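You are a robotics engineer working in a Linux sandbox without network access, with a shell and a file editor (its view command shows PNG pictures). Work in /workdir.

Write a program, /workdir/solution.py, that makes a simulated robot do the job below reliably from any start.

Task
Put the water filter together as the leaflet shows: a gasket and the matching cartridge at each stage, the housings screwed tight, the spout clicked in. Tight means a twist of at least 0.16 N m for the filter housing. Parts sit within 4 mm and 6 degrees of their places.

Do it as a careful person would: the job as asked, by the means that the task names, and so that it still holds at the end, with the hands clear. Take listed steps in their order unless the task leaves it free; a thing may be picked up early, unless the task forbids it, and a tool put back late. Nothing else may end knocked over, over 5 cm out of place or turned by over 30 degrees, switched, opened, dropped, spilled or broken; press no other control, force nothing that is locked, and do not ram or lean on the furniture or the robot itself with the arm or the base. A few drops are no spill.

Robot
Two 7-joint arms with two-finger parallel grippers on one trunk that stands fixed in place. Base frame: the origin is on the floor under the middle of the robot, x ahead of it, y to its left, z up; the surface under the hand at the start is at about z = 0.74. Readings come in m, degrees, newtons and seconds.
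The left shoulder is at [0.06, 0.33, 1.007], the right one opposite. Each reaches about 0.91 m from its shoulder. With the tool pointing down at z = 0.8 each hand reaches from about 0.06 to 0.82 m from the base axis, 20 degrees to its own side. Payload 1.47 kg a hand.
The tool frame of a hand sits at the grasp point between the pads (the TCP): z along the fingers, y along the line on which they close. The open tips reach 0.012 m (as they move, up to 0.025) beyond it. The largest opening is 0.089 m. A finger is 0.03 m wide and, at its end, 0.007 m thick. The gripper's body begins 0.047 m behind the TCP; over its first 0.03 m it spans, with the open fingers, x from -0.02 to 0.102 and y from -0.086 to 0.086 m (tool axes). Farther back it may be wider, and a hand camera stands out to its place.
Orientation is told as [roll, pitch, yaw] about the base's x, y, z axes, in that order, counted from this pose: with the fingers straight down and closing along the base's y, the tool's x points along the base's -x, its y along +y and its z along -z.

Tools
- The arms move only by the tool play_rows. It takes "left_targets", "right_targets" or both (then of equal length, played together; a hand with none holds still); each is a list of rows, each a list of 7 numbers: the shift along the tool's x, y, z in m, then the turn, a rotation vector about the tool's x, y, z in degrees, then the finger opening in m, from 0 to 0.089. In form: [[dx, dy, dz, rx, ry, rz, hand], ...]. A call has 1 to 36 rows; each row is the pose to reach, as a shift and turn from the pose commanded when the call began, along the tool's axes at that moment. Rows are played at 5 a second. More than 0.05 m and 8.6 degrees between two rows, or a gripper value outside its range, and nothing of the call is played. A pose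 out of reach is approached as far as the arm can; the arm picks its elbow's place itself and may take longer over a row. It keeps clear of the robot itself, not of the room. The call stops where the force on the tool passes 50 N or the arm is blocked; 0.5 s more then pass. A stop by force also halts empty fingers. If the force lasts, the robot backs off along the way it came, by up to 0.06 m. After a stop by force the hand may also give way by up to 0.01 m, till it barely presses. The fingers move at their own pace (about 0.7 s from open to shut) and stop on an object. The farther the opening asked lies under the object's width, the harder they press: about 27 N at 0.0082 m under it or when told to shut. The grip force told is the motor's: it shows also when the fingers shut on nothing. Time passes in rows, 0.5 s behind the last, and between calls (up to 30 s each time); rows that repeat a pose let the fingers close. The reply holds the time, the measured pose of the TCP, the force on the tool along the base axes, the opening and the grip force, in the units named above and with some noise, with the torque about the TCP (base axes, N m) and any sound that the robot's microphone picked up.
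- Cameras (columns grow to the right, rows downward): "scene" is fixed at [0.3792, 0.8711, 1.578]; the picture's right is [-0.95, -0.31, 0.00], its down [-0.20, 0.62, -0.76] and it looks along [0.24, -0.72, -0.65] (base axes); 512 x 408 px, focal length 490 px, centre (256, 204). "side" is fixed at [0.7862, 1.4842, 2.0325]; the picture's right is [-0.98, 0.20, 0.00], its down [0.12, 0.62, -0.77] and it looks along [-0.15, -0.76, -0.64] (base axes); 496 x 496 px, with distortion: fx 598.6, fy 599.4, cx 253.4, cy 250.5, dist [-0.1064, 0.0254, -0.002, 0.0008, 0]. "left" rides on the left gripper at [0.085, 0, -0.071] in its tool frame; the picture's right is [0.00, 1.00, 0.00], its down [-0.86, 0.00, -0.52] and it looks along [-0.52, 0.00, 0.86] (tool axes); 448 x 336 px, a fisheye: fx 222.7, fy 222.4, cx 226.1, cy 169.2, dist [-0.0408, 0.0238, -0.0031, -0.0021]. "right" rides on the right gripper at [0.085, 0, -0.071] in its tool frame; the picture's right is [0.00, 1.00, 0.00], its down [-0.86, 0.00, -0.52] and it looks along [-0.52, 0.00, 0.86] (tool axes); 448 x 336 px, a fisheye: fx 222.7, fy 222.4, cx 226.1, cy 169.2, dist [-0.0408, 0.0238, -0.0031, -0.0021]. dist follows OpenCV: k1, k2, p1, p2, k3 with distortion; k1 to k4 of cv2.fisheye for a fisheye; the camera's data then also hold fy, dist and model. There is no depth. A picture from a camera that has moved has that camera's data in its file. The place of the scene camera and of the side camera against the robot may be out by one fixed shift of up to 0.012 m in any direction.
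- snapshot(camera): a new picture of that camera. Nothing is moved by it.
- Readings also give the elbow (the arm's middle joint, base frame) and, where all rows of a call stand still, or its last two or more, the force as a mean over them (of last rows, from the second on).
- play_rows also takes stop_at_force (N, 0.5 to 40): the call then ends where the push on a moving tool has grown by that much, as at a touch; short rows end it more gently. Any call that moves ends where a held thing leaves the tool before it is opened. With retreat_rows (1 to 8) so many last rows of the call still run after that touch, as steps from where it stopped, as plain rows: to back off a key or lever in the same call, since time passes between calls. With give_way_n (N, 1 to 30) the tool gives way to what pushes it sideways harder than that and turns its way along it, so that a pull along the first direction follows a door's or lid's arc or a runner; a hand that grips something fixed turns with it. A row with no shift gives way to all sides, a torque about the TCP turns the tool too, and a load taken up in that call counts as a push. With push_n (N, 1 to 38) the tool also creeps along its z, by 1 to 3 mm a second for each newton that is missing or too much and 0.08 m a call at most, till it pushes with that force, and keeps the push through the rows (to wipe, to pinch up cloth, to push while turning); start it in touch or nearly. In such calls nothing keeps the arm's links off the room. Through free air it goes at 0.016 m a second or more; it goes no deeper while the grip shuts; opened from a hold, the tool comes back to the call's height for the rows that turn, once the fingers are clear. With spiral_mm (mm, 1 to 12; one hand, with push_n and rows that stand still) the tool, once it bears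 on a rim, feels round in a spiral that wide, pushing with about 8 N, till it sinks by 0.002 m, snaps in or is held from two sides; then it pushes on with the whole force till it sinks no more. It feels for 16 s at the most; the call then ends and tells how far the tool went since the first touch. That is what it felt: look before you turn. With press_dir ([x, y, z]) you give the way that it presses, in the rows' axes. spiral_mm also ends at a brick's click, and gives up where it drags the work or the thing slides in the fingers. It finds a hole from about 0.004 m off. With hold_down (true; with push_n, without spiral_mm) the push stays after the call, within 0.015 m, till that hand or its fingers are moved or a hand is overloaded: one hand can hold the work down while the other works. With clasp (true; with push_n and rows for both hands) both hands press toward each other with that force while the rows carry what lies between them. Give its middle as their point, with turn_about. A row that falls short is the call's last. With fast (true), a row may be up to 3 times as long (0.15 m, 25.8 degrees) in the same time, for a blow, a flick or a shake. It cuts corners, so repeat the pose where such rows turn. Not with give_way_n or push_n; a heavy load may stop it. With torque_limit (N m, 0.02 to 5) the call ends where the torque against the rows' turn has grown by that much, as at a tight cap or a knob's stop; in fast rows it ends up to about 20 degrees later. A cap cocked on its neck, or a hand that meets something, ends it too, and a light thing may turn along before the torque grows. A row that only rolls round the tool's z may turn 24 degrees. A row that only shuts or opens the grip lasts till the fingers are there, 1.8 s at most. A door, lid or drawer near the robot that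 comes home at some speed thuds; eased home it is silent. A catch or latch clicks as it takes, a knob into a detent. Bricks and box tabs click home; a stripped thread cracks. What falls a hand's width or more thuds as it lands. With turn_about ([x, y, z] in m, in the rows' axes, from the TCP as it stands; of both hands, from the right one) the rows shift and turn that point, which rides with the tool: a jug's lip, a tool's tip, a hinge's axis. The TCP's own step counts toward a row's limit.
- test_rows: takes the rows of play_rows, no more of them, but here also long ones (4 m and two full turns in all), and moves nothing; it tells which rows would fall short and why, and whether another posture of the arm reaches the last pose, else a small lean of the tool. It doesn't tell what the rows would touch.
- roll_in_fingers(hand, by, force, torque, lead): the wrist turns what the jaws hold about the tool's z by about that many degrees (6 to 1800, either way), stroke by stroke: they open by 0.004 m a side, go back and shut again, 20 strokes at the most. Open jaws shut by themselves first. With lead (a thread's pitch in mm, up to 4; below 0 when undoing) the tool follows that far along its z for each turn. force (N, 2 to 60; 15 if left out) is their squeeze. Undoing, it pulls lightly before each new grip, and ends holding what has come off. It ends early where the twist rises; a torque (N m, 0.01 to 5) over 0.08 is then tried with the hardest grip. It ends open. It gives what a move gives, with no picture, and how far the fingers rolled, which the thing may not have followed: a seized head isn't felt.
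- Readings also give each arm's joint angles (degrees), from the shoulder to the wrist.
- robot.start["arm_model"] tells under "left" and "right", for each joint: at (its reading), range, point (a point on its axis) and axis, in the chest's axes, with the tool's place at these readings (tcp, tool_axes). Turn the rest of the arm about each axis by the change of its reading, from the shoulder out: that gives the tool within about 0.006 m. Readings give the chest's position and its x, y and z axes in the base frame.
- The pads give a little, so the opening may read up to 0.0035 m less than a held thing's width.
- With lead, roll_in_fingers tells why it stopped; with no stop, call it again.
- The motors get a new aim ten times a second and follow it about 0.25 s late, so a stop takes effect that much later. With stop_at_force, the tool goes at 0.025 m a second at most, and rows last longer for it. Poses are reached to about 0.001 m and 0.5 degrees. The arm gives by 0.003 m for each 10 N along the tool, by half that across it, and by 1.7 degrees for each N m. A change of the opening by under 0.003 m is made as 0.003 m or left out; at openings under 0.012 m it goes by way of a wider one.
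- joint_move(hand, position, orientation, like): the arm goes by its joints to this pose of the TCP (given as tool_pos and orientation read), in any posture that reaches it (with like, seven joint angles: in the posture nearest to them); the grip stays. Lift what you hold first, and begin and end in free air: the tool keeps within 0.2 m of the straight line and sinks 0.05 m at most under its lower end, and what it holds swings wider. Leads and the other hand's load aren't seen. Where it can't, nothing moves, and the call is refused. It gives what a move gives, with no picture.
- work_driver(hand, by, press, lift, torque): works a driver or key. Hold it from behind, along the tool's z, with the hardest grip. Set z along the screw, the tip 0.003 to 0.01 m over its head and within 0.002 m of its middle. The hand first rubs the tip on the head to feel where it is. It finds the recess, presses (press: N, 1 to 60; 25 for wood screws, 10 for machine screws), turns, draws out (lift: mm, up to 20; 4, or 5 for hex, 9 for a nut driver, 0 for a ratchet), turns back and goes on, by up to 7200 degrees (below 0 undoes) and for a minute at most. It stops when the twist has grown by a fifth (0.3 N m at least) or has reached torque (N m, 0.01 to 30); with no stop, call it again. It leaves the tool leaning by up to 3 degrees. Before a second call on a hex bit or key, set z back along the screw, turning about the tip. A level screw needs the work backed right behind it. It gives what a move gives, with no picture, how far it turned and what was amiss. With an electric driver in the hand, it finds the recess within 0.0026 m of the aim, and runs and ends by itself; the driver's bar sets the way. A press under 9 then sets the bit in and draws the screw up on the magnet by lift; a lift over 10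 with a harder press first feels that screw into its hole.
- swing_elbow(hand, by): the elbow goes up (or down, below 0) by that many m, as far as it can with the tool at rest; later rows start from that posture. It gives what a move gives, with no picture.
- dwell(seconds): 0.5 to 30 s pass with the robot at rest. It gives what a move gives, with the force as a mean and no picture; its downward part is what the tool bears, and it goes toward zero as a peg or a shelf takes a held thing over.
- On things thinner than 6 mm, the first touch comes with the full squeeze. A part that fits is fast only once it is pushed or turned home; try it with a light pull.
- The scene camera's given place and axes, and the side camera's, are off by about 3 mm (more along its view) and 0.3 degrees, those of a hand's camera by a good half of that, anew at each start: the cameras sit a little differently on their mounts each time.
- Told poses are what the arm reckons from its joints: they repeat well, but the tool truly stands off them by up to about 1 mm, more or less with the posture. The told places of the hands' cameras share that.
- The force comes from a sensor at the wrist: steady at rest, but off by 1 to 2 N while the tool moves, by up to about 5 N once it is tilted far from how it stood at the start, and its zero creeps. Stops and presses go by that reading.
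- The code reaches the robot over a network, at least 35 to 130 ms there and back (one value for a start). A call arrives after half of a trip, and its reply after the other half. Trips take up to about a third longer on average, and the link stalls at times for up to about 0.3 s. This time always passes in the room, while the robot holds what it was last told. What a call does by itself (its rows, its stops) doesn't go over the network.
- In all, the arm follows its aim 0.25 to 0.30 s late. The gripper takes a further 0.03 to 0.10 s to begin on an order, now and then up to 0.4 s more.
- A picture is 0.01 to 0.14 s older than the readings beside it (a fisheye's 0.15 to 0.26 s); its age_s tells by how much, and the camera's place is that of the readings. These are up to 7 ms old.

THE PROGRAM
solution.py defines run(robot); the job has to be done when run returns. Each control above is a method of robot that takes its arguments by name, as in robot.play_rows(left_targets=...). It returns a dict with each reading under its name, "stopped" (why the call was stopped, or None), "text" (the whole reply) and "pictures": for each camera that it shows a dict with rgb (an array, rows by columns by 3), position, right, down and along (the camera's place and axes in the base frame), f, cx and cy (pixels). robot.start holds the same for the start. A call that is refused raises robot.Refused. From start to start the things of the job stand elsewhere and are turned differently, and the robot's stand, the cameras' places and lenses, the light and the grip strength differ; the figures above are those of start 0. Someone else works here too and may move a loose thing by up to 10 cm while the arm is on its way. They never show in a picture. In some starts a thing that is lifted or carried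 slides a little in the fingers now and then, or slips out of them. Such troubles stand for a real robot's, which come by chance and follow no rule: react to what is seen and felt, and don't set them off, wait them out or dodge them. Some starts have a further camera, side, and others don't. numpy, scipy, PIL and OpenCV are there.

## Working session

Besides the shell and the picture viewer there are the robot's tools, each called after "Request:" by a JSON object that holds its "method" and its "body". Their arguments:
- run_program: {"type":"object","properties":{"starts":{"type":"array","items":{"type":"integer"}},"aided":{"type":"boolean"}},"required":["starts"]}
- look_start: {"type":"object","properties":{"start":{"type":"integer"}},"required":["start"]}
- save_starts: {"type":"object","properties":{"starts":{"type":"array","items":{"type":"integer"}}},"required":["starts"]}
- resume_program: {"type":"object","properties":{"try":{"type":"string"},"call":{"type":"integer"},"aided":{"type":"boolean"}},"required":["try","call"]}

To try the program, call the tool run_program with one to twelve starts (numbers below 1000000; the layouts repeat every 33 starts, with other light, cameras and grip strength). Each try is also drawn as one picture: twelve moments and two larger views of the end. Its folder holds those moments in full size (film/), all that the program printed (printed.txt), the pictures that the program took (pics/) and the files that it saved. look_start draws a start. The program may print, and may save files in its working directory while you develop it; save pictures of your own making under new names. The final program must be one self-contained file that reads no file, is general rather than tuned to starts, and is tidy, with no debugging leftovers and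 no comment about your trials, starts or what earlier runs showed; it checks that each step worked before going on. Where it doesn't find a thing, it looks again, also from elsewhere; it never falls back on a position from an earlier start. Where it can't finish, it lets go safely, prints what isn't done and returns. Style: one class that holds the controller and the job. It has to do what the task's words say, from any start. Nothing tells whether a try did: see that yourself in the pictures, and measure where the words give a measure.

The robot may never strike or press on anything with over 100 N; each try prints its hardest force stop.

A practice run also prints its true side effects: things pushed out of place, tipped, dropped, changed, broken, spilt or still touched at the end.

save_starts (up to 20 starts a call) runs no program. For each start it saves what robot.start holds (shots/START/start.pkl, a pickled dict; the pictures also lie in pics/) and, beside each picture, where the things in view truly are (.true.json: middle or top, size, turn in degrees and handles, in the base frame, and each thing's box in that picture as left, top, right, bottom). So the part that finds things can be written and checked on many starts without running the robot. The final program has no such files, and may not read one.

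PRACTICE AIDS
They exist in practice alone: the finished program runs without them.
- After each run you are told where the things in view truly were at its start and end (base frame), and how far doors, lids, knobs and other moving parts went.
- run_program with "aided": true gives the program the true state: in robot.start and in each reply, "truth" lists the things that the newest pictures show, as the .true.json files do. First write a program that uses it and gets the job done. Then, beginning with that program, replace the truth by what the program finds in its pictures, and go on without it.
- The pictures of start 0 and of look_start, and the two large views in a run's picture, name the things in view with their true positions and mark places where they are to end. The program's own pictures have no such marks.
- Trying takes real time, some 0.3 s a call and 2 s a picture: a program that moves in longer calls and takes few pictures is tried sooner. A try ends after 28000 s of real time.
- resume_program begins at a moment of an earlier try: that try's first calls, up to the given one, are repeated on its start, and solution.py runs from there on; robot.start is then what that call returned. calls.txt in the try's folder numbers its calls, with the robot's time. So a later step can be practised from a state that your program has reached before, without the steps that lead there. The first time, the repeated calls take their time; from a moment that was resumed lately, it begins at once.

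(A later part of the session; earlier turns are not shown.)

```bash
cd /workdir && cat src/c_motion.py src/d_seeing.py
```

```text
class FilterAssembler:
    """The controller of both arms, what they see, and the job."""

    def __init__(self, robot):
        self.robot = robot
        self.readings = dict(robot.start)
        self.aim = {hand: self.pose(hand) for hand in HANDS}
        self.opening = {hand: WIDE_OPEN for hand in HANDS}
        self.load = {hand: None for hand in HANDS}
        self.mounting = {hand: np.zeros(6) for hand in HANDS}
        self.table_middle = 0.0
        self.base = None
        self.loose = []
        self.fitted = []

    # ------------------------------------------------------------------ readings and rows

    def pose(self, hand):
        angles = Rotation.from_euler("xyz", self.readings[hand + "_orientation"], degrees=True)
        return np.array(self.readings[hand + "_tool_pos"], float), angles.as_matrix() @ FINGERS_DOWN

    def gap(self, hand):
        return self.readings[hand + "_finger_gap"]

    def squeeze(self, hand):
        return self.readings[hand + "_finger_force"]

    def command(self, name, **arguments):
        reply = getattr(self.robot, name)(**arguments)
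        self.readings.update(reply)
        return reply

    def rows(self, hand, poses):
        start, axes = self.aim[hand]
        rows, last = [], np.zeros(3)
        for p, frame in poses:
            swing = Rotation.from_matrix(axes.T @ frame).as_rotvec(degrees=True)
            last = min((swing, swing - 360 * unit(swing)), key=lambda v: np.linalg.norm(v - last))
            rows.append([*map(float, axes.T @ (p - start)), *map(float, last), float(self.opening[hand])])
        return rows

    def follow(self, hand, poses, **options):
        """Plays the poses as rows. The reply tells under "arrived" whether the last one was reached."""
        while True:
            rows = self.rows(hand, poses[:36])
            count = next((i for i, row in enumerate(rows) if np.linalg.norm(row[3:6]) > 165), len(rows))
            reply = self.command("play_rows", **{hand + "_targets": rows[:count]}, **options)
            self.aim[hand], poses = poses[count - 1], poses[count:]
            reply["arrived"] = not reply["stopped"] and self.lag(hand) < 4
            if reply["stopped"] or "push_n" in options or self.lag(hand) > 1.5:
                self.aim[hand] = self.pose(hand)
            self.check_load(hand, reply)
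            if reply["stopped"] and not options:
                raise RuntimeError(f"the {hand} arm was stopped: {reply['stopped']}")
            if not poses or not reply["arrived"]:
                return reply

    def check_load(self, hand, reply):
        part = self.load[hand]
        if part and ("held thing left" in (reply["stopped"] or "") or self.gap(hand) < 0.5 * sum(OPENINGS[part.kind][1:]) - 0.002):
            self.load[hand] = None
            raise RuntimeError(f"the {part.kind} slipped out of the fingers")

    def lag(self, hand):
        """How far the tool stands from its aim, in millimetres or in degrees."""
        (p, frame), (aim, aim_frame) = self.pose(hand), self.aim[hand]
        return max(1000 * np.linalg.norm(p - aim), np.degrees(Rotation.from_matrix(frame.T @ aim_frame).magnitude()))

    def glide(self, hand, p=None, frame=None, step=0.03, rest=0, **options):
        """A short straight move, then `rest` rows standing still."""
        start, axes = self.aim[hand]
        shift = np.zeros(3) if p is None else p - start
        swing = np.zeros(3) if frame is None else Rotation.from_matrix(axes.T @ frame).as_rotvec()
        count = int(max(1, np.ceil(np.linalg.norm(shift) / step), np.ceil(np.degrees(np.linalg.norm(swing)) / 7)))
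        poses = [(start + shift * t, axes @ Rotation.from_rotvec(swing * t).as_matrix())
                 for t in np.arange(1, count + 1) / count]
        return self.follow(hand, poses + poses[-1:] * rest, **options)

    def shift(self, hand, by, **options):
        return self.glide(hand, self.aim[hand][0] + by, **options)

    def settle(self, hand, p, frame):
        """Goes to a pose nearby, and makes up for what the arm misses it by."""
        self.glide(hand, p, frame, step=0.015, rest=2)
        for _ in range(3):
            miss = p - self.pose(hand)[0]
            if np.linalg.norm(miss) < 0.0003:
                break
            self.shift(hand, miss, rest=2)

    def set_fingers(self, hand, opening, rest=2):
        self.opening[hand] = opening
        return self.glide(hand, rest=rest)

    def down(self, hand):
        """The way down in the tool's axes."""
        return [float(v) for v in -self.aim[hand][1][2]]

    # ------------------------------------------------------------------ reach and room

    @staticmethod
    def wrist(hand, p, fingers):
        """How far the arm is stretched, and the way from the tool's axis to the wrist joint."""
        arm = p - WRIST_LENGTH * fingers - SHOULDER[hand]
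        inward = unit(np.cross(np.cross(UP, arm), fingers))
        return np.linalg.norm(arm + WRIST_OFFSET * inward, axis=-1), inward

    @staticmethod
    def crosswise(hand, p, fingers):
        """How far the fingers point across the arm's plane; at 1 the wrist locks."""
        return abs((unit(np.cross(UP, p - WRIST_LENGTH * fingers - SHOULDER[hand])) * fingers).sum(-1))

    def reaches(self, hand, p, frame):
        return self.wrist(hand, p, frame[:, 2])[0] <= MAX_STRETCH

    def twist(self, hand, p, frame):
        """The roll of the tool against the arm; the last joint has its stops near 0 and 360."""
        inward = self.wrist(hand, p, frame[:, 2])[1]
        return np.degrees(np.arctan2(-np.cross(inward, frame[:, 0]) @ frame[:, 2], inward @ frame[:, 0])) % 360

    def twist_now(self, hand):
        twist = self.twist(hand, *self.aim[hand])
        by_joint = 180 + self.readings[hand + "_joint angles"][6] * (1 if hand == "left" else -1)
        return twist + 360 * round((by_joint - twist) / 360)

    def clearance(self, poses, spheres, ignore=None):
        """The least room round these spheres, which ride with the tool, at each pose."""
        frames = np.array([frame for _, frame in poses])
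        points = np.array([p for p, _ in poses])[:, None] + spheres[:, :3] @ frames.transpose(0, 2, 1)
        return (self.room(points, ignore) - spheres[:, 3]).min(1)

    def bulk(self, hand):
        """The gripper and its load as spheres."""
        if self.load[hand]:
            return np.vstack([gripper_spheres(self.gap(hand)), part_spheres(self.load[hand])])
        return gripper_spheres(self.opening[hand])

    def room(self, points, ignore=None):
        """The distance from each point to the table, the leaflet, the fridge or the nearest known thing."""
        x, y, z = np.moveaxis(points - [0, self.table_middle, 0], -1, 0)
        furniture = [prism_distance(TABLE_FRONT - x, z, 0, TABLE),
                     prism_distance(np.maximum(LEAFLET_FOOT + 0.01 - x, abs(y) - 0.35), z, 0, TABLE + 0.27),
                     prism_distance(np.maximum(TABLE_FRONT + 0.08 - x, y + TABLE_HALF_WIDTH + 0.03), z, 0, 2)]
        return np.min(furniture + [distance_to(thing, points) for thing in self.things(ignore)], 0)

    def things(self, but=None):
        """Everything that is known to stand on the table."""
        fitted = [moved(part, pose_of(self.base)) for part in self.fitted if part is not but]
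        return [thing for thing in (self.base, *self.loose) if thing and thing is not but] + fitted

    def on_base(self, y, z, x=0.0):
        return self.base.foot + self.base.axes @ [x, y, z - TABLE]

    # ------------------------------------------------------------------ travelling

    def leg(self, hand, start, end, step, angle_step):
        """Evenly spaced poses from one (position, finger direction, twist) to another."""
        def poses_at(shares):
            p, fingers, twist = (a + (b - a) * shares[:, None] for a, b in zip(start, end))
            fingers = unit(fingers)
            inward = self.wrist(hand, p, fingers)[1]
            x = np.cos(np.radians(twist)) * inward - np.sin(np.radians(twist)) * np.cross(fingers, inward)
            return p, np.stack([x, np.cross(fingers, x), fingers], -1)

        shares = np.linspace(0, 1, 61)
        p, frames = poses_at(shares)
        turns = np.degrees(Rotation.from_matrix(frames[:-1].transpose(0, 2, 1) @ frames[1:]).magnitude())
        effort = np.r_[0, np.cumsum(np.maximum(np.linalg.norm(p[1] - p[0]) / step, turns / angle_step) + 1e-9)]
        marks = np.linspace(0, effort[-1], int(np.ceil(effort[-1])) + 1)[1:]
        return list(zip(*poses_at(np.interp(marks, effort, shares))))

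    def drawn_in(self, hand, p, fingers):
        """The point moved towards the shoulder until the arm reaches it."""
        while self.wrist(hand, p, fingers)[0] > MAX_STRETCH - 0.004:
            p = p + 0.005 * unit(at_height(SHOULDER[hand] - p, 0))
        return p

    def routes(self, hand, start, end):
        """Ways from start to end: straight, over the top, or round by the table's front."""
        yield [start, end]
        for height in max(start[0][2], end[0][2]) + np.array([0, 0.02, 0.04, 0.07, 0.1, 0.14, 0.18, 0.24]):
            first, last = [(self.drawn_in(hand, at_height(p, height), fingers), fingers, twist)
                           for p, fingers, twist in (start, end)]
            yield [start, first, last, end]
            before = [(np.array([min(p[0], TABLE_FRONT + 0.08), p[1], p[2]]), fingers, twist)
                      for p, fingers, twist in (first, last)]
            yield [start, first, *before, last, end]

    def route_is_free(self, hand, route, margin):
        """Whether the route is in reach and keeps the margin; near its ends, a share of the room that there is."""
        bulk = self.bulk(hand)
        ends = [self.clearance(self.leg(hand, stop, stop, 1, 1), bulk)[0] for stop in (route[0], route[-1])]
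        for a, b in zip(route, route[1:]):
            poses = self.leg(hand, a, b, 0.012, 5)
            places, fingers = np.array([p for p, _ in poses]), np.array([frame[:, 2] for _, frame in poses])
            needed = np.full(len(poses), margin)
            for stop, room in zip((route[0], route[-1]), ends):
                sideways = np.linalg.norm((places - stop[0])[:, :2], axis=1)
                needed = np.minimum(needed, min(0.6 * room, room - 0.001) + 0.2 * np.maximum(sideways - 0.02, 0))
            if self.wrist(hand, places, fingers)[0].max() > MAX_STRETCH + 0.004 \
                    or self.crosswise(hand, places, fingers).max() > 0.9 or (self.clearance(poses, bulk) < needed).any():
                return False
        return True

    def arm_can(self, hand, poses):
        picks = np.unique(np.linspace(0, len(poses) - 1, 30).round().astype(int))
        reply = self.robot.test_rows(**{hand + "_targets": self.rows(hand, [poses[i] for i in picks])})
        return "fall short" not in reply["text"]

    def travel(self, hand, p, frame):
        """Takes the tool to the pose by a way that is free and in reach. Tells whether it got there."""
        now = self.twist_now(hand)
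        twist = self.twist(hand, p, frame)
        twists = sorted((t for t in (twist - 360, twist, twist + 360) if -10 < t < 370), key=lambda t: abs(t - now))
        start = (self.aim[hand][0], self.aim[hand][1][:, 2], now)
        for margin, twist in product((0.015, 0.005), twists):
            free = (route for route in self.routes(hand, start, (p, frame[:, 2], twist))
                    if self.route_is_free(hand, route, margin))
            for route, _ in zip(free, range(3)):
                poses = []
                for a, b in zip(route, route[1:]):
                    if np.linalg.norm(a[0] - b[0]) > 1e-4 or a[2] != b[2] or b is route[-1]:
                        poses += self.leg(hand, a, b, 0.032 if self.load[hand] else 0.045, 8)
                        poses.append(poses[-1])
                if self.arm_can(hand, poses):
                    return self.follow(hand, poses)["arrived"]
        return False

    def swing_to(self, hand, p, frame):
        """Goes to the pose by the joints, into the posture with the elbow on top. Only for free air."""
        side = 1 if hand == "left" else -1
        like = [-side * bearing(p - SHOULDER[hand]), 25, 0, 90, 0, 65, side * (self.twist(hand, p, frame) - 180)]
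        angles = Rotation.from_matrix(frame @ FINGERS_DOWN).as_euler("xyz", degrees=True)
        try:
            reply = self.command("joint_move", hand=hand, position=[float(v) for v in p],
                                 orientation=[float(v) for v in angles], like=[float(v) for v in like])
        except self.robot.Refused:
            return False
        self.aim[hand] = (p, frame)
        if reply["stopped"] or self.lag(hand) > 1:
            self.aim[hand] = self.pose(hand)
        return not reply["stopped"]

    def park(self, hand):
        if np.linalg.norm(self.aim[hand][0] - PARKING[hand]) > 0.02:
            twist = np.clip(self.twist_now(hand), 30, 330)
            self.travel(hand, PARKING[hand], tool_frame(bearing(PARKING[hand] - SHOULDER[hand]) + twist))

    def work_with(self, hand):
        """Makes room for this hand."""
        self.park(HANDS[1 - HANDS.index(hand)])

    # ------------------------------------------------------------------ seeing

    def look(self, hand):
        picture = self.command("snapshot", camera=hand)["pictures"][hand]
        view = new_view(hand, picture, self.pose(hand), self.gap(hand))
        remount(view, self.mounting[hand])
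        return view

    def look_from(self, hand, p, frame):
        """The view from this pose in a list, which is empty if the hand can't get there."""
        self.work_with(hand)
        return [self.look(hand)] if self.travel(hand, self.drawn_in(hand, p, frame[:, 2]), frame) else []

    def look_at(self, hand, target, yaw, distance, steepness):
        """Looks at the target from `steepness` above the level, clear of the fingers."""
        frame = tool_frame(yaw, max(0.0, 70 - steepness))
        eye = target + distance * (np.sin(np.radians(steepness)) * UP - np.cos(np.radians(steepness)) * heading(yaw))
        return self.look_from(hand, eye - frame @ CAMERA_PLACE, frame)

    def held(self, hand):
        """The hand's load where it is now."""
        return moved(self.load[hand], self.pose(hand))

    def occluders(self, part):
        return self.things(part) + [self.held(hand) for hand in HANDS if self.load[hand]]

    def borne_out(self, part, views, others):
        if not views:
            return False
        share, support, contrast = evidence(part, views, others)
        return share > 0.15 and support > PROOF[part.kind][0] and contrast > PROOF[part.kind][1]

    def known(self, kind):
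        return [thing for thing in self.loose if thing.kind == kind]

    def forget(self, part):
        self.loose = [thing for thing in self.loose if thing is not part]

    def tray_under(self, p):
        return next((tray for tray in self.known("tray") if distance_to(tray, at_height(p, TABLE)) < 0.001), None)

    def rest(self, part):
        """Lets a round part that seems about upright stand on what is under it."""
        if lean_of(part) < 6:
            tray = self.tray_under(part.foot)
            levels = (TRAY_FLOOR, RIB_TOP) if tray else (TABLE, BASE_TOP)
            part.foot = at_height(middle(part), min(levels, key=lambda z: abs(z - part.foot[2])))
            part.axes = tray.axes if tray else np.eye(3)

    def locate(self, part, views):
        """Fits a resting thing to the views, and tells whether it is really there."""
        others = self.occluders(part)
        if part.kind in ("base", "tray"):
            refine(part, views, (0.004, 0.004, 0, 0, 0, 2), (6, 3, 2, 2), others)
        elif part.kind == "spout":
            refine(part, views, (0.002, 0.002, 0.0005, 1, 1, 3), (3, 2, 2), others)
        else:
            if len(views) > 1:
                refine(part, views, (0.005, 0.005, 0.003, 4, 4, 6), others=others)
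                self.rest(part)
            refine(part, views, (0.003, 0.003, 0.0002, 0, 0, 3 * (lean_of(part) > 45)), others=others)
        return self.borne_out(part, views, others)

    def crowds(self, part):
        """Whether the thing would lie where another one is."""
        if part.kind == "tray":
            return any(distance_to(thing, part.foot) < 0.05 for thing in (self.base, *self.known("tray")))
        spheres = part_spheres(part)
        return any(np.linalg.norm(middle(thing) - middle(part)) < 0.02
                   or (distance_to(thing, spheres[:, :3]) - spheres[:, 3]).min() < -0.004
                   for thing in self.things() if thing.kind != "tray")

    def candidates(self, kind, scans):
        """Where a thing of this kind may be, each with the views that show the place."""
        if kind == "spout":
            for tray, (views, low, high) in product(self.known("tray"), scans):
                if (low < tray.foot[:2]).all() and (tray.foot[:2] < high).all():
                    yield moved(new_part(kind, SPOUT_HOLDER, turn([0, -1, 0], 2)), pose_of(tray)), views
        found = [(score, part, views) for views, low, high in scans for score, part in guesses(kind, views, low, high)]
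        tried = []
        for _, part, views in sorted(found, key=lambda entry: -entry[0])[:150]:
            if len(tried) < 12 and not self.crowds(part) and all(np.linalg.norm(middle(part) - p) > 0.008 for p in tried):
                tried.append(middle(part))
                yield part, views

    def take_stock(self, scans):
        """Checks the known things against the scans, and looks in them for the missing ones."""
        for thing, (views, low, high) in product(list(self.loose), scans):
            if (low < thing.foot[:2]).all() and (thing.foot[:2] < high).all() and not self.locate(thing, views):
                self.forget(thing)
        for kind in COUNT:
            for part, views in self.candidates(kind, scans) if self.missing(kind) else ():
                if self.locate(part, views) and not self.crowds(part):
                    if kind == "housing" and lean_of(part) > 45 and ribbing(part, views, 0.009) > ribbing(part, views, 0.112):
                        part = new_part(kind, along(part, SIZE[kind][1]), part.axes * [1, -1, -1])
                        self.locate(part, views)
                    self.loose.append(part)
                if not self.missing(kind):
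                    break

    def missing(self, kind):
        return COUNT[kind] - sum(thing.kind == kind for thing in (*self.loose, *self.fitted, *self.load.values()) if thing)

    def scan(self, offset, yaws=(15, 55, 95), distance=0.34):
        """Views of one part of the table from several sides, and the corners of that part."""
        y = self.table_middle + offset
        hand, side = ("left", 1) if y > 0 else ("right", -1)
        centre = np.array([0.70 if offset else 0.62, y, 0.77])
        views = [view for yaw in yaws for view in self.look_at(hand, centre, side * yaw, distance, 62)]
        if len(views) < 2:
            raise RuntimeError("the table can't be looked over")
        return views, np.array([TABLE_FRONT + 0.02, y - 0.2]), np.array([LEAFLET_FOOT + 0.02, y + 0.2])

    def search(self, kind, near):
        """Looks over the table, first round `near`, till all things of this kind are found."""
        offsets = sorted((-0.35, 0, 0.35), key=lambda offset: abs(self.table_middle + offset - near[1]))
        for manner, offset in product(({}, {"yaws": (0, 35, 75, 120), "distance": 0.3}), offsets):
            if self.missing(kind):
                self.take_stock([self.scan(offset, **manner)])
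        if not self.known(kind):
            raise RuntimeError(f"no {kind} is to be found")

    def find_base(self, hand):
        side = np.sign(SHOULDER[hand][1])
        for y, yaw in ((0.1, 0), (0.2, -20), (0.0, 20)):
            views = self.look_from(hand, np.array([0.48, side * y, 1.03]), tool_frame(side * yaw, 12))
            for _, base in guesses("base", views, (0.5, -0.25), (0.8, 0.25))[:3] if views else ():
                refine(base, views, (0.01, 0.01, 0, 0, 0, 3), (8, 5, 3, 2))
                if self.borne_out(base, views, ()):
                    self.base = base
                    return views
        raise RuntimeError("the filter's base is not to be found")

    def check_base(self, hand):
        """Fits the base anew to what this hand sees, which also takes out most of the arm's own error."""
        if not self.locate(self.base, [self.look(hand)]):
            self.find_base(hand)
            raise RuntimeError("the base is not where it was")

    def inspect_load(self, hand):
        """Finds how the load really sits in the fingers."""
        part, view, pose = self.held(hand), self.look(hand), self.pose(hand)
        refine(part, [view], (0.004, 0.0005, 0.003, 0.7, 4, 0.5), (8, 5, 3, 2), self.things(), pose[1])
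        if self.borne_out(part, [view], self.things()):
            self.load[hand] = moved(part, inverse(pose))

    def calibrate(self, hand):
        """Finds the base, and how the camera really sits on the hand, by turning the hand over the base."""
        views = self.find_base(hand)
        self.table_middle = self.base.foot[1]
        side = np.sign(SHOULDER[hand][1])
        p = np.array([self.base.foot[0] - 0.025, self.table_middle + side * 0.05, 0.925])
        frames = [tool_frame(bearing(p - SHOULDER[hand]) + 180 + side * twist) for twist in range(160, -161, -80)]
        views += self.look_from(hand, p, frames[0])
        views += [self.look(hand) for frame in frames[1:] if self.swing_to(hand, p, frame)]
        self.mounting[hand] += refine(self.base, views, (0.01, 0.01, 0.0007, 0.2, 0.2, 3), (8, 5, 3, 2, 2), camera_spread=1)
        self.base = new_part("base", at_height(self.base.foot, TABLE), turn(UP, bearing(self.base.axes[:, 0])))
        if len(views) < 4 or not self.borne_out(self.base, views, ()):
            raise RuntimeError(f"the {hand} camera doesn't agree with its hand")

    def read_labels(self):
        """The cartridge that each stage takes, by the coloured marks on the base's front."""
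        for view in self.look_at("left", self.on_base(STAGES[1], 0.757, -BASE_HALF[0]), 0, 0.22, 40):
            marks = np.array([[self.on_base(stage + y, z, -BASE_HALF[0]) for y in (0.029, 0.033) for z in (0.756, 0.76)]
                              for stage in STAGES])
            black, blue = (sample(view.maps[colour], project(view, marks)).mean(1) for colour in ("black", "blue"))
            if min(black.max(), blue.max()) > 0.5 and black.argmax() != blue.argmax():
                return [{black.argmax(): "carbon", blue.argmax(): "mineral"}.get(i, "sediment") for i in range(3)]
        return list(CARTRIDGES)

    def survey(self):
        scans = []
        for hand, offset in (("right", -0.35), ("left", 0.35)):
            self.calibrate(hand)
            scans.append(self.scan(offset))
        self.take_stock(scans)
        self.cartridges = self.read_labels()
```

```bash
cd /workdir && cat src/e_handling.py src/f_job.py dev/mk.sh dev/dbg2.py
```

```text
    # ------------------------------------------------------------------ choosing grips

    def effort(self, hand, p, frame, rise, kind, ignore):
        """How awkward it is to stand at this pose, to rise from it and to back off; infinite if it can't be done."""
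        crosswise, twist = self.crosswise(hand, p, frame[:, 2]), self.twist(hand, p, frame)
        if crosswise > 0.75 or not self.reaches(hand, p + rise * UP, frame) or not self.reaches(hand, p, frame):
            return np.inf
        ways = [0 * UP, rise / 2 * UP, rise * UP, -0.03 * frame[:, 2], -0.06 * frame[:, 2]]
        room = self.clearance([(p + way, frame) for way in ways], gripper_spheres(OPENINGS[kind][0]), ignore).min()
        return (np.inf if room < 0.0015 else 2500 * max(0.0, 0.012 - room)) + 25 * crosswise ** 2 \
            + 0.02 * abs(twist - self.twist_now(hand)) + 0.3 * max(0.0, abs(twist - 180) - 160)

    def grip(self, part, drop, spin, lean):
        """The pose of the tool in the part's frame, with the fingertips clear of what the part rests on."""
        frame = tool_frame(spin, lean)
        point = np.array([-0.012 * (part.kind == "spout"), 0, SIZE[part.kind][1] - drop])
        p, axes = chained(pose_of(part), (point, frame))
        corner = abs(axes[2, :2]) @ [0.015, OPENINGS[part.kind][0] / 2 + 0.007]
        height = p[2] - (TRAY_FLOOR if self.tray_under(p) else TABLE) - 0.002 - corner
        depth = tip_reach(OPENINGS[part.kind][2]) - height / max(-axes[2, 2], 0.1)
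        return point - np.clip(depth, 0.0175 * (part.kind == "gasket"), 0.021) * frame[:, 2], frame

    def placements(self, hand, load, berth, steepest):
        """The poses of the tool that put this load at the berth, the handiest first."""
        rise, found = berth.hover - berth.foot[2], []
        if angle_between(load.axes[:, 2], -UP) <= steepest:
            for spin in (0,) if load.kind == "spout" else range(0, 360, 15):
                p, frame = chained((berth.foot, berth.axes @ turn(UP, spin)), inverse(pose_of(load)))
                found.append((self.effort(hand, p, frame, rise, load.kind, berth.support), (p, frame)))
        return handiest(found)

    def plans(self, part, berth, steepest):
        """The hands and grips that take the part to the berth, the handiest first."""
        keyed = part.kind == "spout" or part.kind == "gasket" and abs(part.foot[2] - RIB_TOP) < 0.002
        found = []
        for hand, (drop, lean) in product(HANDS, HOLDS[part.kind]):
            picks = []
            for spin in range(0, 360, 180 if keyed else 15) if abs(lean) <= steepest else ():
                grip = self.grip(part, drop, spin, lean)
                p, frame = chained(pose_of(part), grip)
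                if frame[2, 2] < -0.68 and abs(frame[2, 1]) < 0.3:
                    effort = self.effort(hand, p, frame, 0.02, part.kind, part)
                    effort += 0.4 * abs(lean) + 40 * abs(frame[2, 1]) + 30 * np.linalg.norm(p - SHOULDER[hand])
                    picks.append((effort, (hand, grip)))
            found += [(effort, (hand, grip)) for effort, (_, grip) in sorted(picks, key=lambda entry: entry[0])[:2]
                      if effort < np.inf
                      and (not berth or self.placements(hand, new_part(part.kind, *inverse(grip)), berth, steepest))]
        return handiest(found)

    def berth(self, kind, y):
        """The place of a part on the base."""
        hover, seat = HEIGHTS[kind]
        return SimpleNamespace(kind=kind, y=y, foot=self.on_base(y, seat), axes=self.base.axes, hover=hover, support=self.base)

    def free_spots(self, kind):
        """Places on the table in front of the base where a part can stand, and both hands can reach it."""
        spots = [np.array([TABLE_FRONT + 0.085, y, TABLE]) for y in (0, -0.08, 0.08, -0.15, 0.15, -0.22, 0.22)]
        return [SimpleNamespace(kind=kind, foot=p, axes=np.eye(3), hover=TABLE + 0.03, support=None) for p in spots
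                if min(distance_to(thing, p + 0.01 * UP) for thing in self.things()) > 0.05]

    # ------------------------------------------------------------------ taking and carrying

    def approach(self, hand, part, grip, back):
        """Stands `back` behind the grip and looks at the part once more. Tells whether the hand got there."""
        p, frame = chained(pose_of(part), grip)
        views = self.look_from(hand, p - back * frame[:, 2], frame)
        if views and not self.locate(part, views):
            self.forget(part)
            raise RuntimeError(f"the {part.kind} is not where it was")
        return bool(views)

    def close_on(self, hand, kind, p, frame):
        """Puts the open fingers round a part, and shuts them."""
        _, shut, width = OPENINGS[kind]
        self.settle(hand, p - 0.035 * frame[:, 2], frame)
        if self.shift(hand, 0.035 * frame[:, 2], step=0.005, rest=1, stop_at_force=6)["stopped"]:
            raise RuntimeError(f"the fingers met something on their way to the {kind}")
        self.set_fingers(hand, shut, rest=4)
        if abs(self.gap(hand) - width) > 0.005:
            self.set_fingers(hand, OPENINGS[kind][0])
            raise RuntimeError(f"the fingers missed the {kind}")

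    def fetch(self, berth):
        """Picks up a part for the berth, with a grip that serves there or else at a free spot. Gives the hand."""
        kind = berth.kind
        if not self.known(kind):
            self.search(kind, self.last_seen)
        parts = sorted(self.known(kind), key=lambda part: (lean_of(part) > 45, np.linalg.norm(part.foot - berth.foot)))
        goals = [(berth, 26)] + [(spot, 110) for spot in self.free_spots(kind)[:2]] + [(None, 110)]
        for (goal, steepest), part in product(goals, parts):
            self.last_seen = part.foot
            for hand, grip in self.plans(part, goal, steepest)[:5]:
                self.opening[hand] = OPENINGS[kind][0]
                if self.approach(hand, part, grip, 0.13) and self.approach(hand, part, grip, 0.06) \
                        and self.arm_can(hand, [chained(pose_of(part), grip)]):
                    self.forget(part)
                    self.close_on(hand, kind, *chained(pose_of(part), grip))
                    self.load[hand] = new_part(kind, *inverse(grip))
                    self.shift(hand, (0.06 if kind == "spout" else 0.02) * UP, step=0.01)
                    return hand
        raise RuntimeError(f"there is no way to take the {kind}")

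    def upright_at(self, hand, foot, frame=None):
        """The pose of the tool, near `frame`, at which its load stands upright with its foot at this place."""
        frame = self.aim[hand][1] if frame is None else frame
        frame = turn_between(frame @ self.load[hand].axes[:, 2], UP) @ frame
        return foot - frame @ self.load[hand].foot, frame

    def hover(self, hand, berth):
        """Holds the load right over its berth. Tells whether this grip allows that."""
        for _, frame in self.placements(hand, self.load[hand], berth, 32)[:4]:
            if berth.kind != "gasket":
                spots = sorted(self.free_spots(berth.kind), key=lambda spot: abs(spot.foot[1] - berth.foot[1]))
                if not spots or not self.travel(hand, *self.upright_at(hand, spots[0].foot + 0.025 * UP, frame)):
                    continue
                self.glide(hand, rest=1)
                self.inspect_load(hand)
            if self.travel(hand, *self.upright_at(hand, at_height(berth.foot, berth.hover), frame)):
                self.glide(hand, rest=1)
                self.check_base(hand)
                self.settle(hand, *self.upright_at(hand, self.on_base(berth.y, berth.hover)))
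                return True
        return False

    def lower(self, hand, z, step=0.002):
        """Lowers the load till its foot is at this height or it touches. Gives the height of its foot."""
        self.shift(hand, (z - self.held(hand).foot[2]) * UP, step=step, rest=1, stop_at_force=4)
        return self.held(hand).foot[2]

    def let_go(self, hand):
        """Opens the fingers and draws them off the part. Gives the part."""
        part, self.load[hand] = self.held(hand), None
        self.set_fingers(hand, OPENINGS[part.kind][0], rest=3)
        self.withdraw(hand)
        return part

    def withdraw(self, hand, back=0.06):
        p, frame = self.aim[hand]
        self.glide(hand, self.drawn_in(hand, p - back * frame[:, 2], frame[:, 2]), step=0.012, rest=1)

    def set_down(self, hand):
        """Stands the load on a free spot of the table."""
        for spot in self.free_spots(self.load[hand].kind):
            for p, frame in self.placements(hand, self.load[hand], spot, 115)[:3]:
                if self.travel(hand, p + 0.025 * UP, frame):
                    self.glide(hand, rest=1)
                    self.inspect_load(hand)
                    self.glide(hand, *self.upright_at(hand, spot.foot + 0.015 * UP), rest=1)
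                    self.lower(hand, TABLE - 0.015)
                    self.loose.append(new_part(spot.kind, at_height(self.let_go(hand).foot, TABLE)))
                    return
        self.lay_down(hand)

    def lay_down(self, hand):
        """Puts the load on a free spot of the table as it hangs, with its top towards the robot if it lies."""
        load, frame = self.load[hand], self.aim[hand][1]
        if lean_of(self.held(hand)) > 45:
            frame = turn(UP, 180 - bearing(frame @ load.axes[:, 2])) @ frame
        spheres = part_spheres(moved(load, (0 * UP, frame)))
        lowest = at_height(spheres.mean(0), (spheres[:, 2] - spheres[:, 3]).min())
        for spot in self.free_spots(load.kind):
            if self.travel(hand, spot.foot + 0.025 * UP - lowest, frame):
                self.lower(hand, self.held(hand).foot[2] - 0.035)
                self.loose.append(self.let_go(hand))
                return
        raise RuntimeError("there is no place to put the part down")

    def bring(self, berth):
        """Gets a part to hover over the berth, taking a new hold on the way if need be. Gives the hand."""
        for _ in range(3):
            hand = next((hand for hand in HANDS if self.load[hand]), None) or self.fetch(berth)
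            self.last_seen = berth.foot
            if self.hover(hand, berth):
                return hand
            self.set_down(hand)
        raise RuntimeError(f"the {berth.kind} can't be brought to its place")

    # ------------------------------------------------------------------ the job

    def add_fitted(self, kind, y, z):
        self.fitted.append(new_part(kind, [0, y, z - TABLE]))

    def seen_on_base(self, hand, kind, y, z):
        """The part that is expected at this place as the hand's camera sees it; None if it doesn't."""
        part, views = new_part(kind, self.on_base(y, z), self.base.axes), [self.look(hand)]
        others = [thing for thing in self.things() if np.linalg.norm(thing.foot - part.foot) > 0.001]
        refine(part, views, (0.003, 0.003, 0.004, 8, 8, 1), (8, 5, 3, 2), others)
        return part if self.borne_out(part, views, others) else None

    def feel_in(self, hand):
        self.glide(hand, rest=4, push_n=8, spiral_mm=5, press_dir=self.down(hand))
        return self.held(hand).foot[2]

    def fit_gasket(self, y):
        hand = self.bring(self.berth("gasket", y))
        self.lower(hand, BOSS_TOP + 0.007, step=0.005)
        self.glide(hand, rest=2)
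        self.inspect_load(hand)
        self.settle(hand, *self.upright_at(hand, self.on_base(y, BOSS_TOP + 0.007)))
        spheres, (p, frame) = gripper_spheres(self.gap(hand)), self.pose(hand)
        tips = p[2] + (spheres[:, :3] @ frame[2] - spheres[:, 3]).min()
        self.lower(hand, self.held(hand).foot[2] - (tips - BASE_TOP - 0.003))
        self.let_go(hand)
        ring = self.seen_on_base(hand, "gasket", y, BASE_TOP)
        if not ring:
            raise RuntimeError("the gasket is not on its stage")
        self.add_fitted("gasket", y, BASE_TOP)

    def fit_cartridge(self, kind, y):
        hand = self.bring(self.berth(kind, y))
        z = self.lower(hand, BOSS_TOP - 0.008)
        if z > BOSS_TOP + 0.008:
            z = self.feel_in(hand)
        if z > BOSS_TOP + 0.008:
            raise RuntimeError("the cartridge doesn't go over its spigot")
        self.let_go(hand)
        self.add_fitted(kind, y, BOSS_TOP)
        self.seen_on_base(hand, kind, y, BOSS_TOP)

    def fit_housing(self, y):
        berth = self.berth("housing", y)
        hand = self.bring(berth)
        z = self.lower(hand, BOSS_TOP + 0.012, step=0.005)
        if z < BOSS_TOP + 0.014:
            z = self.lower(hand, BASE_TOP - 0.002)
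        if z > BOSS_TOP + 0.005:
            raise RuntimeError("the housing doesn't go over its stage")
        self.let_go(hand)
        self.add_fitted("housing", y, berth.foot[2])
        self.seen_on_base(hand, "housing", y, berth.foot[2])

    def screw_housing(self, y):
        z = HEIGHTS["housing"][1] + SIZE["housing"][1] - 0.012
        hand = min(HANDS, key=lambda hand: np.linalg.norm(self.on_base(y, z) - SHOULDER[hand]))
        frame = tool_frame(bearing(self.on_base(y, z) - SHOULDER[hand]) + 270)
        self.work_with(hand)
        self.opening[hand] = OPENINGS["housing"][0]
        if not self.travel(hand, self.on_base(y, z + 0.05), frame):
            raise RuntimeError("the housing is out of reach")
        self.check_base(hand)
        self.close_on(hand, "housing", self.on_base(y, z), frame)
        reply = self.command("roll_in_fingers", hand=hand, by=1800, force=20, torque=TIGHT_TORQUE, lead=THREAD_PITCH)
        self.aim[hand], self.opening[hand] = self.pose(hand), OPENINGS["housing"][0]
        self.withdraw(hand)
        self.seen_on_base(hand, "housing", y, HEIGHTS["housing"][1])

    def fit_spout(self):
        berth = self.berth("spout", SOCKET)
        hand = self.bring(berth)
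        z = self.lower(hand, berth.foot[2] - 0.005)
        if z > SOCKET_TOP - 0.005:
            z = self.feel_in(hand)
        if z > SOCKET_TOP - 0.005:
            raise RuntimeError("the spout doesn't go into its socket")
        self.glide(hand, rest=4, push_n=20, press_dir=self.down(hand))
        self.let_go(hand)
        self.add_fitted("spout", SOCKET, berth.foot[2])
        self.seen_on_base(hand, "spout", SOCKET, berth.foot[2])

    def recover(self):
        """Takes the hands up and away from whatever went wrong."""
        for hand in HANDS:
            if self.aim[hand][0][2] < 1.0:
                if self.load[hand]:
                    self.shift(hand, max(0.0, HEIGHTS[self.load[hand].kind][0] - self.held(hand).foot[2]) * UP, step=0.01)
                else:
                    self.withdraw(hand, 0.08)

    def attempt(self, step, *arguments):
        for _ in range(5):
            try:
                return step(*arguments)
            except RuntimeError as error:
                trouble = error
                print(f"Trying again: {error}.")
                self.recover()
        raise trouble

    def assemble(self):
        self.last_seen = np.zeros(3)
        self.attempt(self.survey)
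        for y in STAGES[::-1]:
            self.attempt(self.fit_gasket, y)
        for kind, y in list(zip(self.cartridges, STAGES))[::-1]:
            self.attempt(self.fit_cartridge, kind, y)
        for y in STAGES:
            self.attempt(self.fit_housing, y)
            self.attempt(self.screw_housing, y)
        self.attempt(self.fit_spout)
        for hand in HANDS:
            self.park(hand)
#!/bin/bash
cd /workdir; cat src/[a-f]_*.py "$@" > solution.py && python3 -m pyflakes solution.py 2>/dev/null; python3 -c "import ast;ast.parse(open('/workdir/solution.py').read())"; wc -l solution.py


import pickle, builtins, time, traceback, re
def log(*a):
    with open('log.txt','a') as f: builtins.print(*a,file=f)
np.set_printoptions(precision=1,suppress=True,linewidth=200)
def mm(v): return '['+' '.join('%.1f'%(1000*x) for x in np.atleast_1d(v))+']'
def print(*a): log('!!',*a); builtins.print(*a)
class Dbg(FilterAssembler):
    def __init__(s,robot):
        super().__init__(robot); s.views=[]; s.tag=''; s.truth=[]; s.ncall=0; s.tv=0
    def t(s): return '%d/%d'%(s.readings['time_s'],s.ncall)
    def command(s,name,**k):
        r=super().command(name,**k); s.ncall+=1
        if name=='snapshot':
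            s.truth=r.get('truth') or []; h=k['camera']
            p=dict(r['pictures'][h]); p['rgb']=cv2.imencode('.png',p['rgb'])[1]
            s.views.append(dict(tag=s.tag,hand=h,pic=p,pose=s.pose(h),gap=s.gap(h),truth=s.truth,mount=s.mounting[h].copy(),load=s.load[h] and vars(s.load[h]).copy(),things=[vars(t).copy() for t in s.things()],t=s.t()))
        heard=[l for l in r['text'].split('\n') if l.startswith('heard')]
        if heard: log('  ',s.t(),name,heard)
        if r['stopped'] and 'changed by as much' not in r['stopped']: log('  ',s.t(),name,'STOP',r['stopped'][:160])
        if name=='roll_in_fingers': log('  ',s.t(),'rolled',r['fingers rolled'],r['strokes'],mm(s.pose(k['hand'])[0]))
        return r
    def err(s,part):
        T=[t for t in s.truth if part.kind in t['name']]
        if not T: return 'no truth'
        c=middle(part)
        if part.kind=='spout': c=c-0.028*part.axes[:,0]
        t=min(T,key=lambda t:np.linalg.norm(np.array(t['centre'])-c)); e=c-t['centre']
        if part.kind in('base','tray'): e[2]=0
        return 'err %s tilt %.1f/%s'%(mm(e),lean_of(part),t['tilt'])+(' yaw %.1f/%s'%(bearing(part.axes[:,0]),t['yaw']+90) if part.kind in('base','tray','spout') else '')
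    def borne_out(s,part,views,others):
        ok=super().borne_out(part,views,others)
        if views: log('    ','v%d'%(len(s.views)-1),part.kind,'OK' if ok else 'NO',len(views),'ev %.2f %.2f %.2f'%evidence(part,views,others),mm(middle(part)),s.err(part))
        return ok
    def arm_can(s,hand,poses):
        ok=super().arm_can(hand,poses); s.ncall+=1
        if not ok: log('   arm cannot',hand,mm(poses[-1][0]),poses[-1][1][:,2],'twist %d'%s.twist(hand,*poses[-1]))
        return ok
    def travel(s,hand,p,frame,**k):
        ok=super().travel(hand,p,frame,**k)
        if not ok: log('   TRAVEL FAILED',hand,mm(p),frame[:,2],'lag %.1f'%s.lag(hand))
        return ok
    def attempt(s,step,*a):
        s.tag=step.__name__+str(a); log(s.t(),s.tag,'cpu %d'%time.process_time()); return super().attempt(step,*a)
    def close_on(s,hand,kind,p,frame):
        try: super().close_on(hand,kind,p,frame)
        finally: log('  ',s.t(),'grip',hand,kind,'lean %d twist %d'%(angle_between(frame[:,2],-UP),s.twist(hand,p,frame)),'gap',s.gap(hand),s.squeeze(hand),'miss',mm(s.pose(hand)[0]-p))
    def lower(s,hand,z,**k):
        r=super().lower(hand,z,**k); log('  ',s.t(),'lower to',mm(z),'got',mm(s.held(hand).foot),'F',s.readings[hand+'_wrist_force'],'gap',s.gap(hand),s.squeeze(hand),'lean %d twist %d'%(angle_between(s.aim[hand][1][:,2],-UP),s.twist_now(hand))); return r
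    def feel_in(s,hand):
        r=super().feel_in(hand); log('  ',s.t(),'FEEL',mm(s.held(hand).foot)); return r
    def inspect_load(s,hand):
        a=s.load[hand]; super().inspect_load(hand); b=s.load[hand]
        log('     in hand change',mm(b.foot-a.foot),np.degrees(Rotation.from_matrix(b.axes@a.axes.T).as_rotvec()))
    def set_down(s,hand):
        log('  ',s.t(),'SET DOWN'); return super().set_down(hand)
    def scan(s,*a,**k):
        log('  ',s.t(),'scan',a,k); return super().scan(*a,**k)
def run(robot):
    s=Dbg(robot); t0=time.time()
    try: s.assemble(); log('DONE')
    except Exception: log(traceback.format_exc()); builtins.print('FAILED')
    finally: log(s.t(),'real %d'%(time.time()-t0)); pickle.dump(s.views,open('views.pkl','wb'))
```

```bash
cd /workdir && cat runs/022_start2/log.txt | cut -c1-190 | tail -150; cat dev/vw.py; ls runs/022_start2 runs/022_start2/film | head -40
```

```text
   arm cannot right [630.3 -205.1 1044.6] [ 0.  0. -1.] twist 351
   arm cannot right [630.3 -205.1 1044.6] [ 0.  0. -1.] twist 351
   arm cannot right [630.3 -205.1 1044.6] [ 0.  0. -1.] twist 351
   TRAVEL FAILED right [630.3 -205.1 1044.6] [ 0.  0. -1.] lag 0.0
   arm cannot right [607.8 -206.8 1041.9] [ 0.2  0.  -1. ] twist 351
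   arm cannot right [607.8 -206.8 1041.9] [ 0.2  0.  -1. ] twist 351
   arm cannot right [607.8 -206.8 1041.9] [ 0.2  0.  -1. ] twist 351
   arm cannot right [607.8 -206.8 1041.9] [ 0.2  0.  -1. ] twist 351
   arm cannot right [607.8 -206.8 1041.9] [ 0.2  0.  -1. ] twist 351
   arm cannot right [607.8 -206.8 1041.9] [ 0.2  0.  -1. ] twist 351
   arm cannot right [607.8 -206.8 1041.9] [ 0.2  0.  -1. ] twist 351
   arm cannot right [607.8 -206.8 1041.9] [ 0.2  0.  -1. ] twist 351
   arm cannot right [607.8 -206.8 1041.9] [ 0.2  0.  -1. ] twist 351
   arm cannot right [607.8 -206.8 1041.9] [ 0.2  0.  -1. ] twist 351
   arm cannot right [607.8 -206.8 1041.9] [ 0.2  0.  -1. ] twist 351
   arm cannot right [607.8 -206.8 1041.9] [ 0.2  0.  -1. ] twist 351
   TRAVEL FAILED right [607.8 -206.8 1041.9] [ 0.2  0.  -1. ] lag 0.0
   arm cannot right [643.0 -205.4 1043.3] [-0.1 -0.  -1. ] twist 172
   arm cannot right [643.0 -205.4 1043.3] [-0.1 -0.  -1. ] twist 172
   arm cannot right [643.0 -205.4 1043.3] [-0.1 -0.  -1. ] twist 172
   arm cannot right [643.0 -205.4 1043.3] [-0.1 -0.  -1. ] twist 172
   arm cannot right [643.0 -205.4 1043.3] [-0.1 -0.  -1. ] twist 172
   arm cannot right [643.0 -205.4 1043.3] [-0.1 -0.  -1. ] twist 172
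   TRAVEL FAILED right [643.0 -205.4 1043.3] [-0.1 -0.  -1. ] lag 0.0
   arm cannot right [607.8 -206.8 1041.9] [ 0.2  0.  -1. ] twist 171
   arm cannot right [607.8 -206.8 1041.9] [ 0.2  0.  -1. ] twist 171
   arm cannot right [607.8 -206.8 1041.9] [ 0.2  0.  -1. ] twist 171
   arm cannot right [607.8 -206.8 1041.9] [ 0.2  0.  -1. ] twist 171
   arm cannot right [607.8 -206.8 1041.9] [ 0.2  0.  -1. ] twist 171
   arm cannot right [607.8 -206.8 1041.9] [ 0.2  0.  -1. ] twist 171
   TRAVEL FAILED right [607.8 -206.8 1041.9] [ 0.2  0.  -1. ] lag 0.0
   arm cannot right [630.3 -205.1 1044.6] [ 0.  0. -1.] twist 171
   arm cannot right [630.3 -205.1 1044.6] [ 0.  0. -1.] twist 171
   arm cannot right [630.3 -205.1 1044.6] [ 0.  0. -1.] twist 171
   arm cannot right [630.3 -205.1 1044.6] [ 0.  0. -1.] twist 171
   arm cannot right [630.3 -205.1 1044.6] [ 0.  0. -1.] twist 171
   arm cannot right [630.3 -205.1 1044.6] [ 0.  0. -1.] twist 171
   TRAVEL FAILED right [630.3 -205.1 1044.6] [ 0.  0. -1.] lag 0.0
   arm cannot right [630.3 -205.1 1044.6] [ 0.  0. -1.] twist 351
   arm cannot right [630.3 -205.1 1044.6] [ 0.  0. -1.] twist 351
   arm cannot right [630.3 -205.1 1044.6] [ 0.  0. -1.] twist 351
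   arm cannot right [630.3 -205.1 1044.6] [ 0.  0. -1.] twist 351
   arm cannot right [630.3 -205.1 1044.6] [ 0.  0. -1.] twist 351
   arm cannot right [630.3 -205.1 1044.6] [ 0.  0. -1.] twist 351
   arm cannot right [630.3 -205.1 1044.6] [ 0.  0. -1.] twist 351
   arm cannot right [630.3 -205.1 1044.6] [ 0.  0. -1.] twist 351
   arm cannot right [630.3 -205.1 1044.6] [ 0.  0. -1.] twist 351
   arm cannot right [630.3 -205.1 1044.6] [ 0.  0. -1.] twist 351
   arm cannot right [630.3 -205.1 1044.6] [ 0.  0. -1.] twist 351
   arm cannot right [630.3 -205.1 1044.6] [ 0.  0. -1.] twist 351
   TRAVEL FAILED right [630.3 -205.1 1044.6] [ 0.  0. -1.] lag 0.0
   arm cannot right [607.8 -206.8 1041.9] [ 0.2  0.  -1. ] twist 351
   arm cannot right [607.8 -206.8 1041.9] [ 0.2  0.  -1. ] twist 351
   arm cannot right [607.8 -206.8 1041.9] [ 0.2  0.  -1. ] twist 351
   arm cannot right [607.8 -206.8 1041.9] [ 0.2  0.  -1. ] twist 351
   arm cannot right [607.8 -206.8 1041.9] [ 0.2  0.  -1. ] twist 351
   arm cannot right [607.8 -206.8 1041.9] [ 0.2  0.  -1. ] twist 351
   arm cannot right [607.8 -206.8 1041.9] [ 0.2  0.  -1. ] twist 351
   arm cannot right [607.8 -206.8 1041.9] [ 0.2  0.  -1. ] twist 351
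   arm cannot right [607.8 -206.8 1041.9] [ 0.2  0.  -1. ] twist 351
   arm cannot right [607.8 -206.8 1041.9] [ 0.2  0.  -1. ] twist 351
   arm cannot right [607.8 -206.8 1041.9] [ 0.2  0.  -1. ] twist 351
   arm cannot right [607.8 -206.8 1041.9] [ 0.2  0.  -1. ] twist 351
   TRAVEL FAILED right [607.8 -206.8 1041.9] [ 0.2  0.  -1. ] lag 0.0
   arm cannot right [643.0 -205.4 1043.3] [-0.1 -0.  -1. ] twist 172
   arm cannot right [643.0 -205.4 1043.3] [-0.1 -0.  -1. ] twist 172
   arm cannot right [643.0 -205.4 1043.3] [-0.1 -0.  -1. ] twist 172
   arm cannot right [643.0 -205.4 1043.3] [-0.1 -0.  -1. ] twist 172
   arm cannot right [643.0 -205.4 1043.3] [-0.1 -0.  -1. ] twist 172
   arm cannot right [643.0 -205.4 1043.3] [-0.1 -0.  -1. ] twist 172
   TRAVEL FAILED right [643.0 -205.4 1043.3] [-0.1 -0.  -1. ] lag 0.0
   arm cannot right [607.8 -206.8 1041.9] [ 0.2  0.  -1. ] twist 171
   arm cannot right [607.8 -206.8 1041.9] [ 0.2  0.  -1. ] twist 171
   arm cannot right [607.8 -206.8 1041.9] [ 0.2  0.  -1. ] twist 171
   arm cannot right [607.8 -206.8 1041.9] [ 0.2  0.  -1. ] twist 171
   arm cannot right [607.8 -206.8 1041.9] [ 0.2  0.  -1. ] twist 171
   arm cannot right [607.8 -206.8 1041.9] [ 0.2  0.  -1. ] twist 171
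   TRAVEL FAILED right [607.8 -206.8 1041.9] [ 0.2  0.  -1. ] lag 0.0
   arm cannot right [630.3 -205.1 1044.6] [ 0.  0. -1.] twist 171
   arm cannot right [630.3 -205.1 1044.6] [ 0.  0. -1.] twist 171
   arm cannot right [630.3 -205.1 1044.6] [ 0.  0. -1.] twist 171
   arm cannot right [630.3 -205.1 1044.6] [ 0.  0. -1.] twist 171
   arm cannot right [630.3 -205.1 1044.6] [ 0.  0. -1.] twist 171
   arm cannot right [630.3 -205.1 1044.6] [ 0.  0. -1.] twist 171
   TRAVEL FAILED right [630.3 -205.1 1044.6] [ 0.  0. -1.] lag 0.0
   arm cannot right [630.3 -205.1 1044.6] [ 0.  0. -1.] twist 351
   arm cannot right [630.3 -205.1 1044.6] [ 0.  0. -1.] twist 351
   arm cannot right [630.3 -205.1 1044.6] [ 0.  0. -1.] twist 351
   arm cannot right [630.3 -205.1 1044.6] [ 0.  0. -1.] twist 351
   arm cannot right [630.3 -205.1 1044.6] [ 0.  0. -1.] twist 351
   arm cannot right [630.3 -205.1 1044.6] [ 0.  0. -1.] twist 351
   arm cannot right [630.3 -205.1 1044.6] [ 0.  0. -1.] twist 351
   arm cannot right [630.3 -205.1 1044.6] [ 0.  0. -1.] twist 351
   arm cannot right [630.3 -205.1 1044.6] [ 0.  0. -1.] twist 351
   arm cannot right [630.3 -205.1 1044.6] [ 0.  0. -1.] twist 351
   arm cannot right [630.3 -205.1 1044.6] [ 0.  0. -1.] twist 351
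   arm cannot right [630.3 -205.1 1044.6] [ 0.  0. -1.] twist 351
   TRAVEL FAILED right [630.3 -205.1 1044.6] [ 0.  0. -1.] lag 0.0
   arm cannot right [607.8 -206.8 1041.9] [ 0.2  0.  -1. ] twist 351
   arm cannot right [607.8 -206.8 1041.9] [ 0.2  0.  -1. ] twist 351
   arm cannot right [607.8 -206.8 1041.9] [ 0.2  0.  -1. ] twist 351
   arm cannot right [607.8 -206.8 1041.9] [ 0.2  0.  -1. ] twist 351
   arm cannot right [607.8 -206.8 1041.9] [ 0.2  0.  -1. ] twist 351
   arm cannot right [607.8 -206.8 1041.9] [ 0.2  0.  -1. ] twist 351
   arm cannot right [607.8 -206.8 1041.9] [ 0.2  0.  -1. ] twist 351
   arm cannot right [607.8 -206.8 1041.9] [ 0.2  0.  -1. ] twist 351
   arm cannot right [607.8 -206.8 1041.9] [ 0.2  0.  -1. ] twist 351
   arm cannot right [607.8 -206.8 1041.9] [ 0.2  0.  -1. ] twist 351
   arm cannot right [607.8 -206.8 1041.9] [ 0.2  0.  -1. ] twist 351
   arm cannot right [607.8 -206.8 1041.9] [ 0.2  0.  -1. ] twist 351
   TRAVEL FAILED right [607.8 -206.8 1041.9] [ 0.2  0.  -1. ] lag 0.0
   arm cannot right [643.0 -205.4 1043.3] [-0.1 -0.  -1. ] twist 172
   arm cannot right [643.0 -205.4 1043.3] [-0.1 -0.  -1. ] twist 172
   arm cannot right [643.0 -205.4 1043.3] [-0.1 -0.  -1. ] twist 172
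   arm cannot right [643.0 -205.4 1043.3] [-0.1 -0.  -1. ] twist 172
   arm cannot right [643.0 -205.4 1043.3] [-0.1 -0.  -1. ] twist 172
   arm cannot right [643.0 -205.4 1043.3] [-0.1 -0.  -1. ] twist 172
   TRAVEL FAILED right [643.0 -205.4 1043.3] [-0.1 -0.  -1. ] lag 0.0
   arm cannot right [607.8 -206.8 1041.9] [ 0.2  0.  -1. ] twist 171
   arm cannot right [607.8 -206.8 1041.9] [ 0.2  0.  -1. ] twist 171
   arm cannot right [607.8 -206.8 1041.9] [ 0.2  0.  -1. ] twist 171
   arm cannot right [607.8 -206.8 1041.9] [ 0.2  0.  -1. ] twist 171
   arm cannot right [607.8 -206.8 1041.9] [ 0.2  0.  -1. ] twist 171
   arm cannot right [607.8 -206.8 1041.9] [ 0.2  0.  -1. ] twist 171
   TRAVEL FAILED right [607.8 -206.8 1041.9] [ 0.2  0.  -1. ] lag 0.0
!! Trying again: there is no way to take the spout.
Traceback (most recent call last):
  File "solution.py", line 1296, in run
    try: s.assemble(); log('DONE')
         ~~~~~~~~~~^^
  File "solution.py", line 1232, in assemble
    self.attempt(self.fit_spout)
    ~~~~~~~~~~~~^^^^^^^^^^^^^^^^
  File "solution.py", line 1279, in attempt
    s.tag=step.__name__+str(a); log(s.t(),s.tag,'cpu %d'%time.process_time()); return super().attempt(step,*a)
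                                                                                      ~~~~~~~~~~~~~~~^^^^^^^^^
  File "solution.py", line 1220, in attempt
    raise trouble
  File "solution.py", line 1215, in attempt
    return step(*arguments)
  File "solution.py", line 1192, in fit_spout
    hand = self.bring(berth)
  File "solution.py", line 1114, in bring
    hand = next((hand for hand in HANDS if self.load[hand]), None) or self.fetch(berth)
                                                                      ~~~~~~~~~~^^^^^^^
  File "solution.py", line 1044, in fetch
    raise RuntimeError(f"there is no way to take the {kind}")
RuntimeError: there is no way to take the spout

844/1259 real 2901
import sys,glob,pickle; sys.path.insert(0,'/workdir/dev')
from pv import *
def LV(run):
    D=pickle.load(open(f'/workdir/runs/{run}/views.pkl','rb'))
    for d in D: d['pic']['rgb']=cv2.imdecode(d['pic']['rgb'],1)
    return D
def mk(d):
    v=V(d); remount(v,d['mount']); v.things=[SimpleNamespace(**t) for t in d['things']]; v.load=d['load'] and moved(SimpleNamespace(**d['load']),v.pose); v.truth=d['truth']; v.gap=d['gap']; v.tag=d['tag']; return v
if __name__=='__main__':
    ims=[];tags=[]
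    for a in sys.argv[2:]:
        run,idx=a.split(':'); D=LV(run)
        for i in eval('['+idx+']'):
            v=mk(D[i]); ims.append(draw(v,[v.load] if v.load and 'd' in sys.argv[1] else [],2)); tags.append(f'{run[4:]} v{i} {D[i]["tag"][:14]}')
    n=int(sys.argv[1][0]); mont(ims,n,'/workdir/view/v1.png',min(1,1900/n/896),tags)
runs/022_start2:
calls.txt
film
film.png
log.txt
pics
printed.txt
solution.py
views.pkl

runs/022_start2/film:
00_0s.png
01_27s.png
02_62s.png
03_87s.png
04_127s.png
05_161s.png
06_222s.png
07_293s.png
08_404s.png
09_568s.png
10_871s.png
11_924s.png
```

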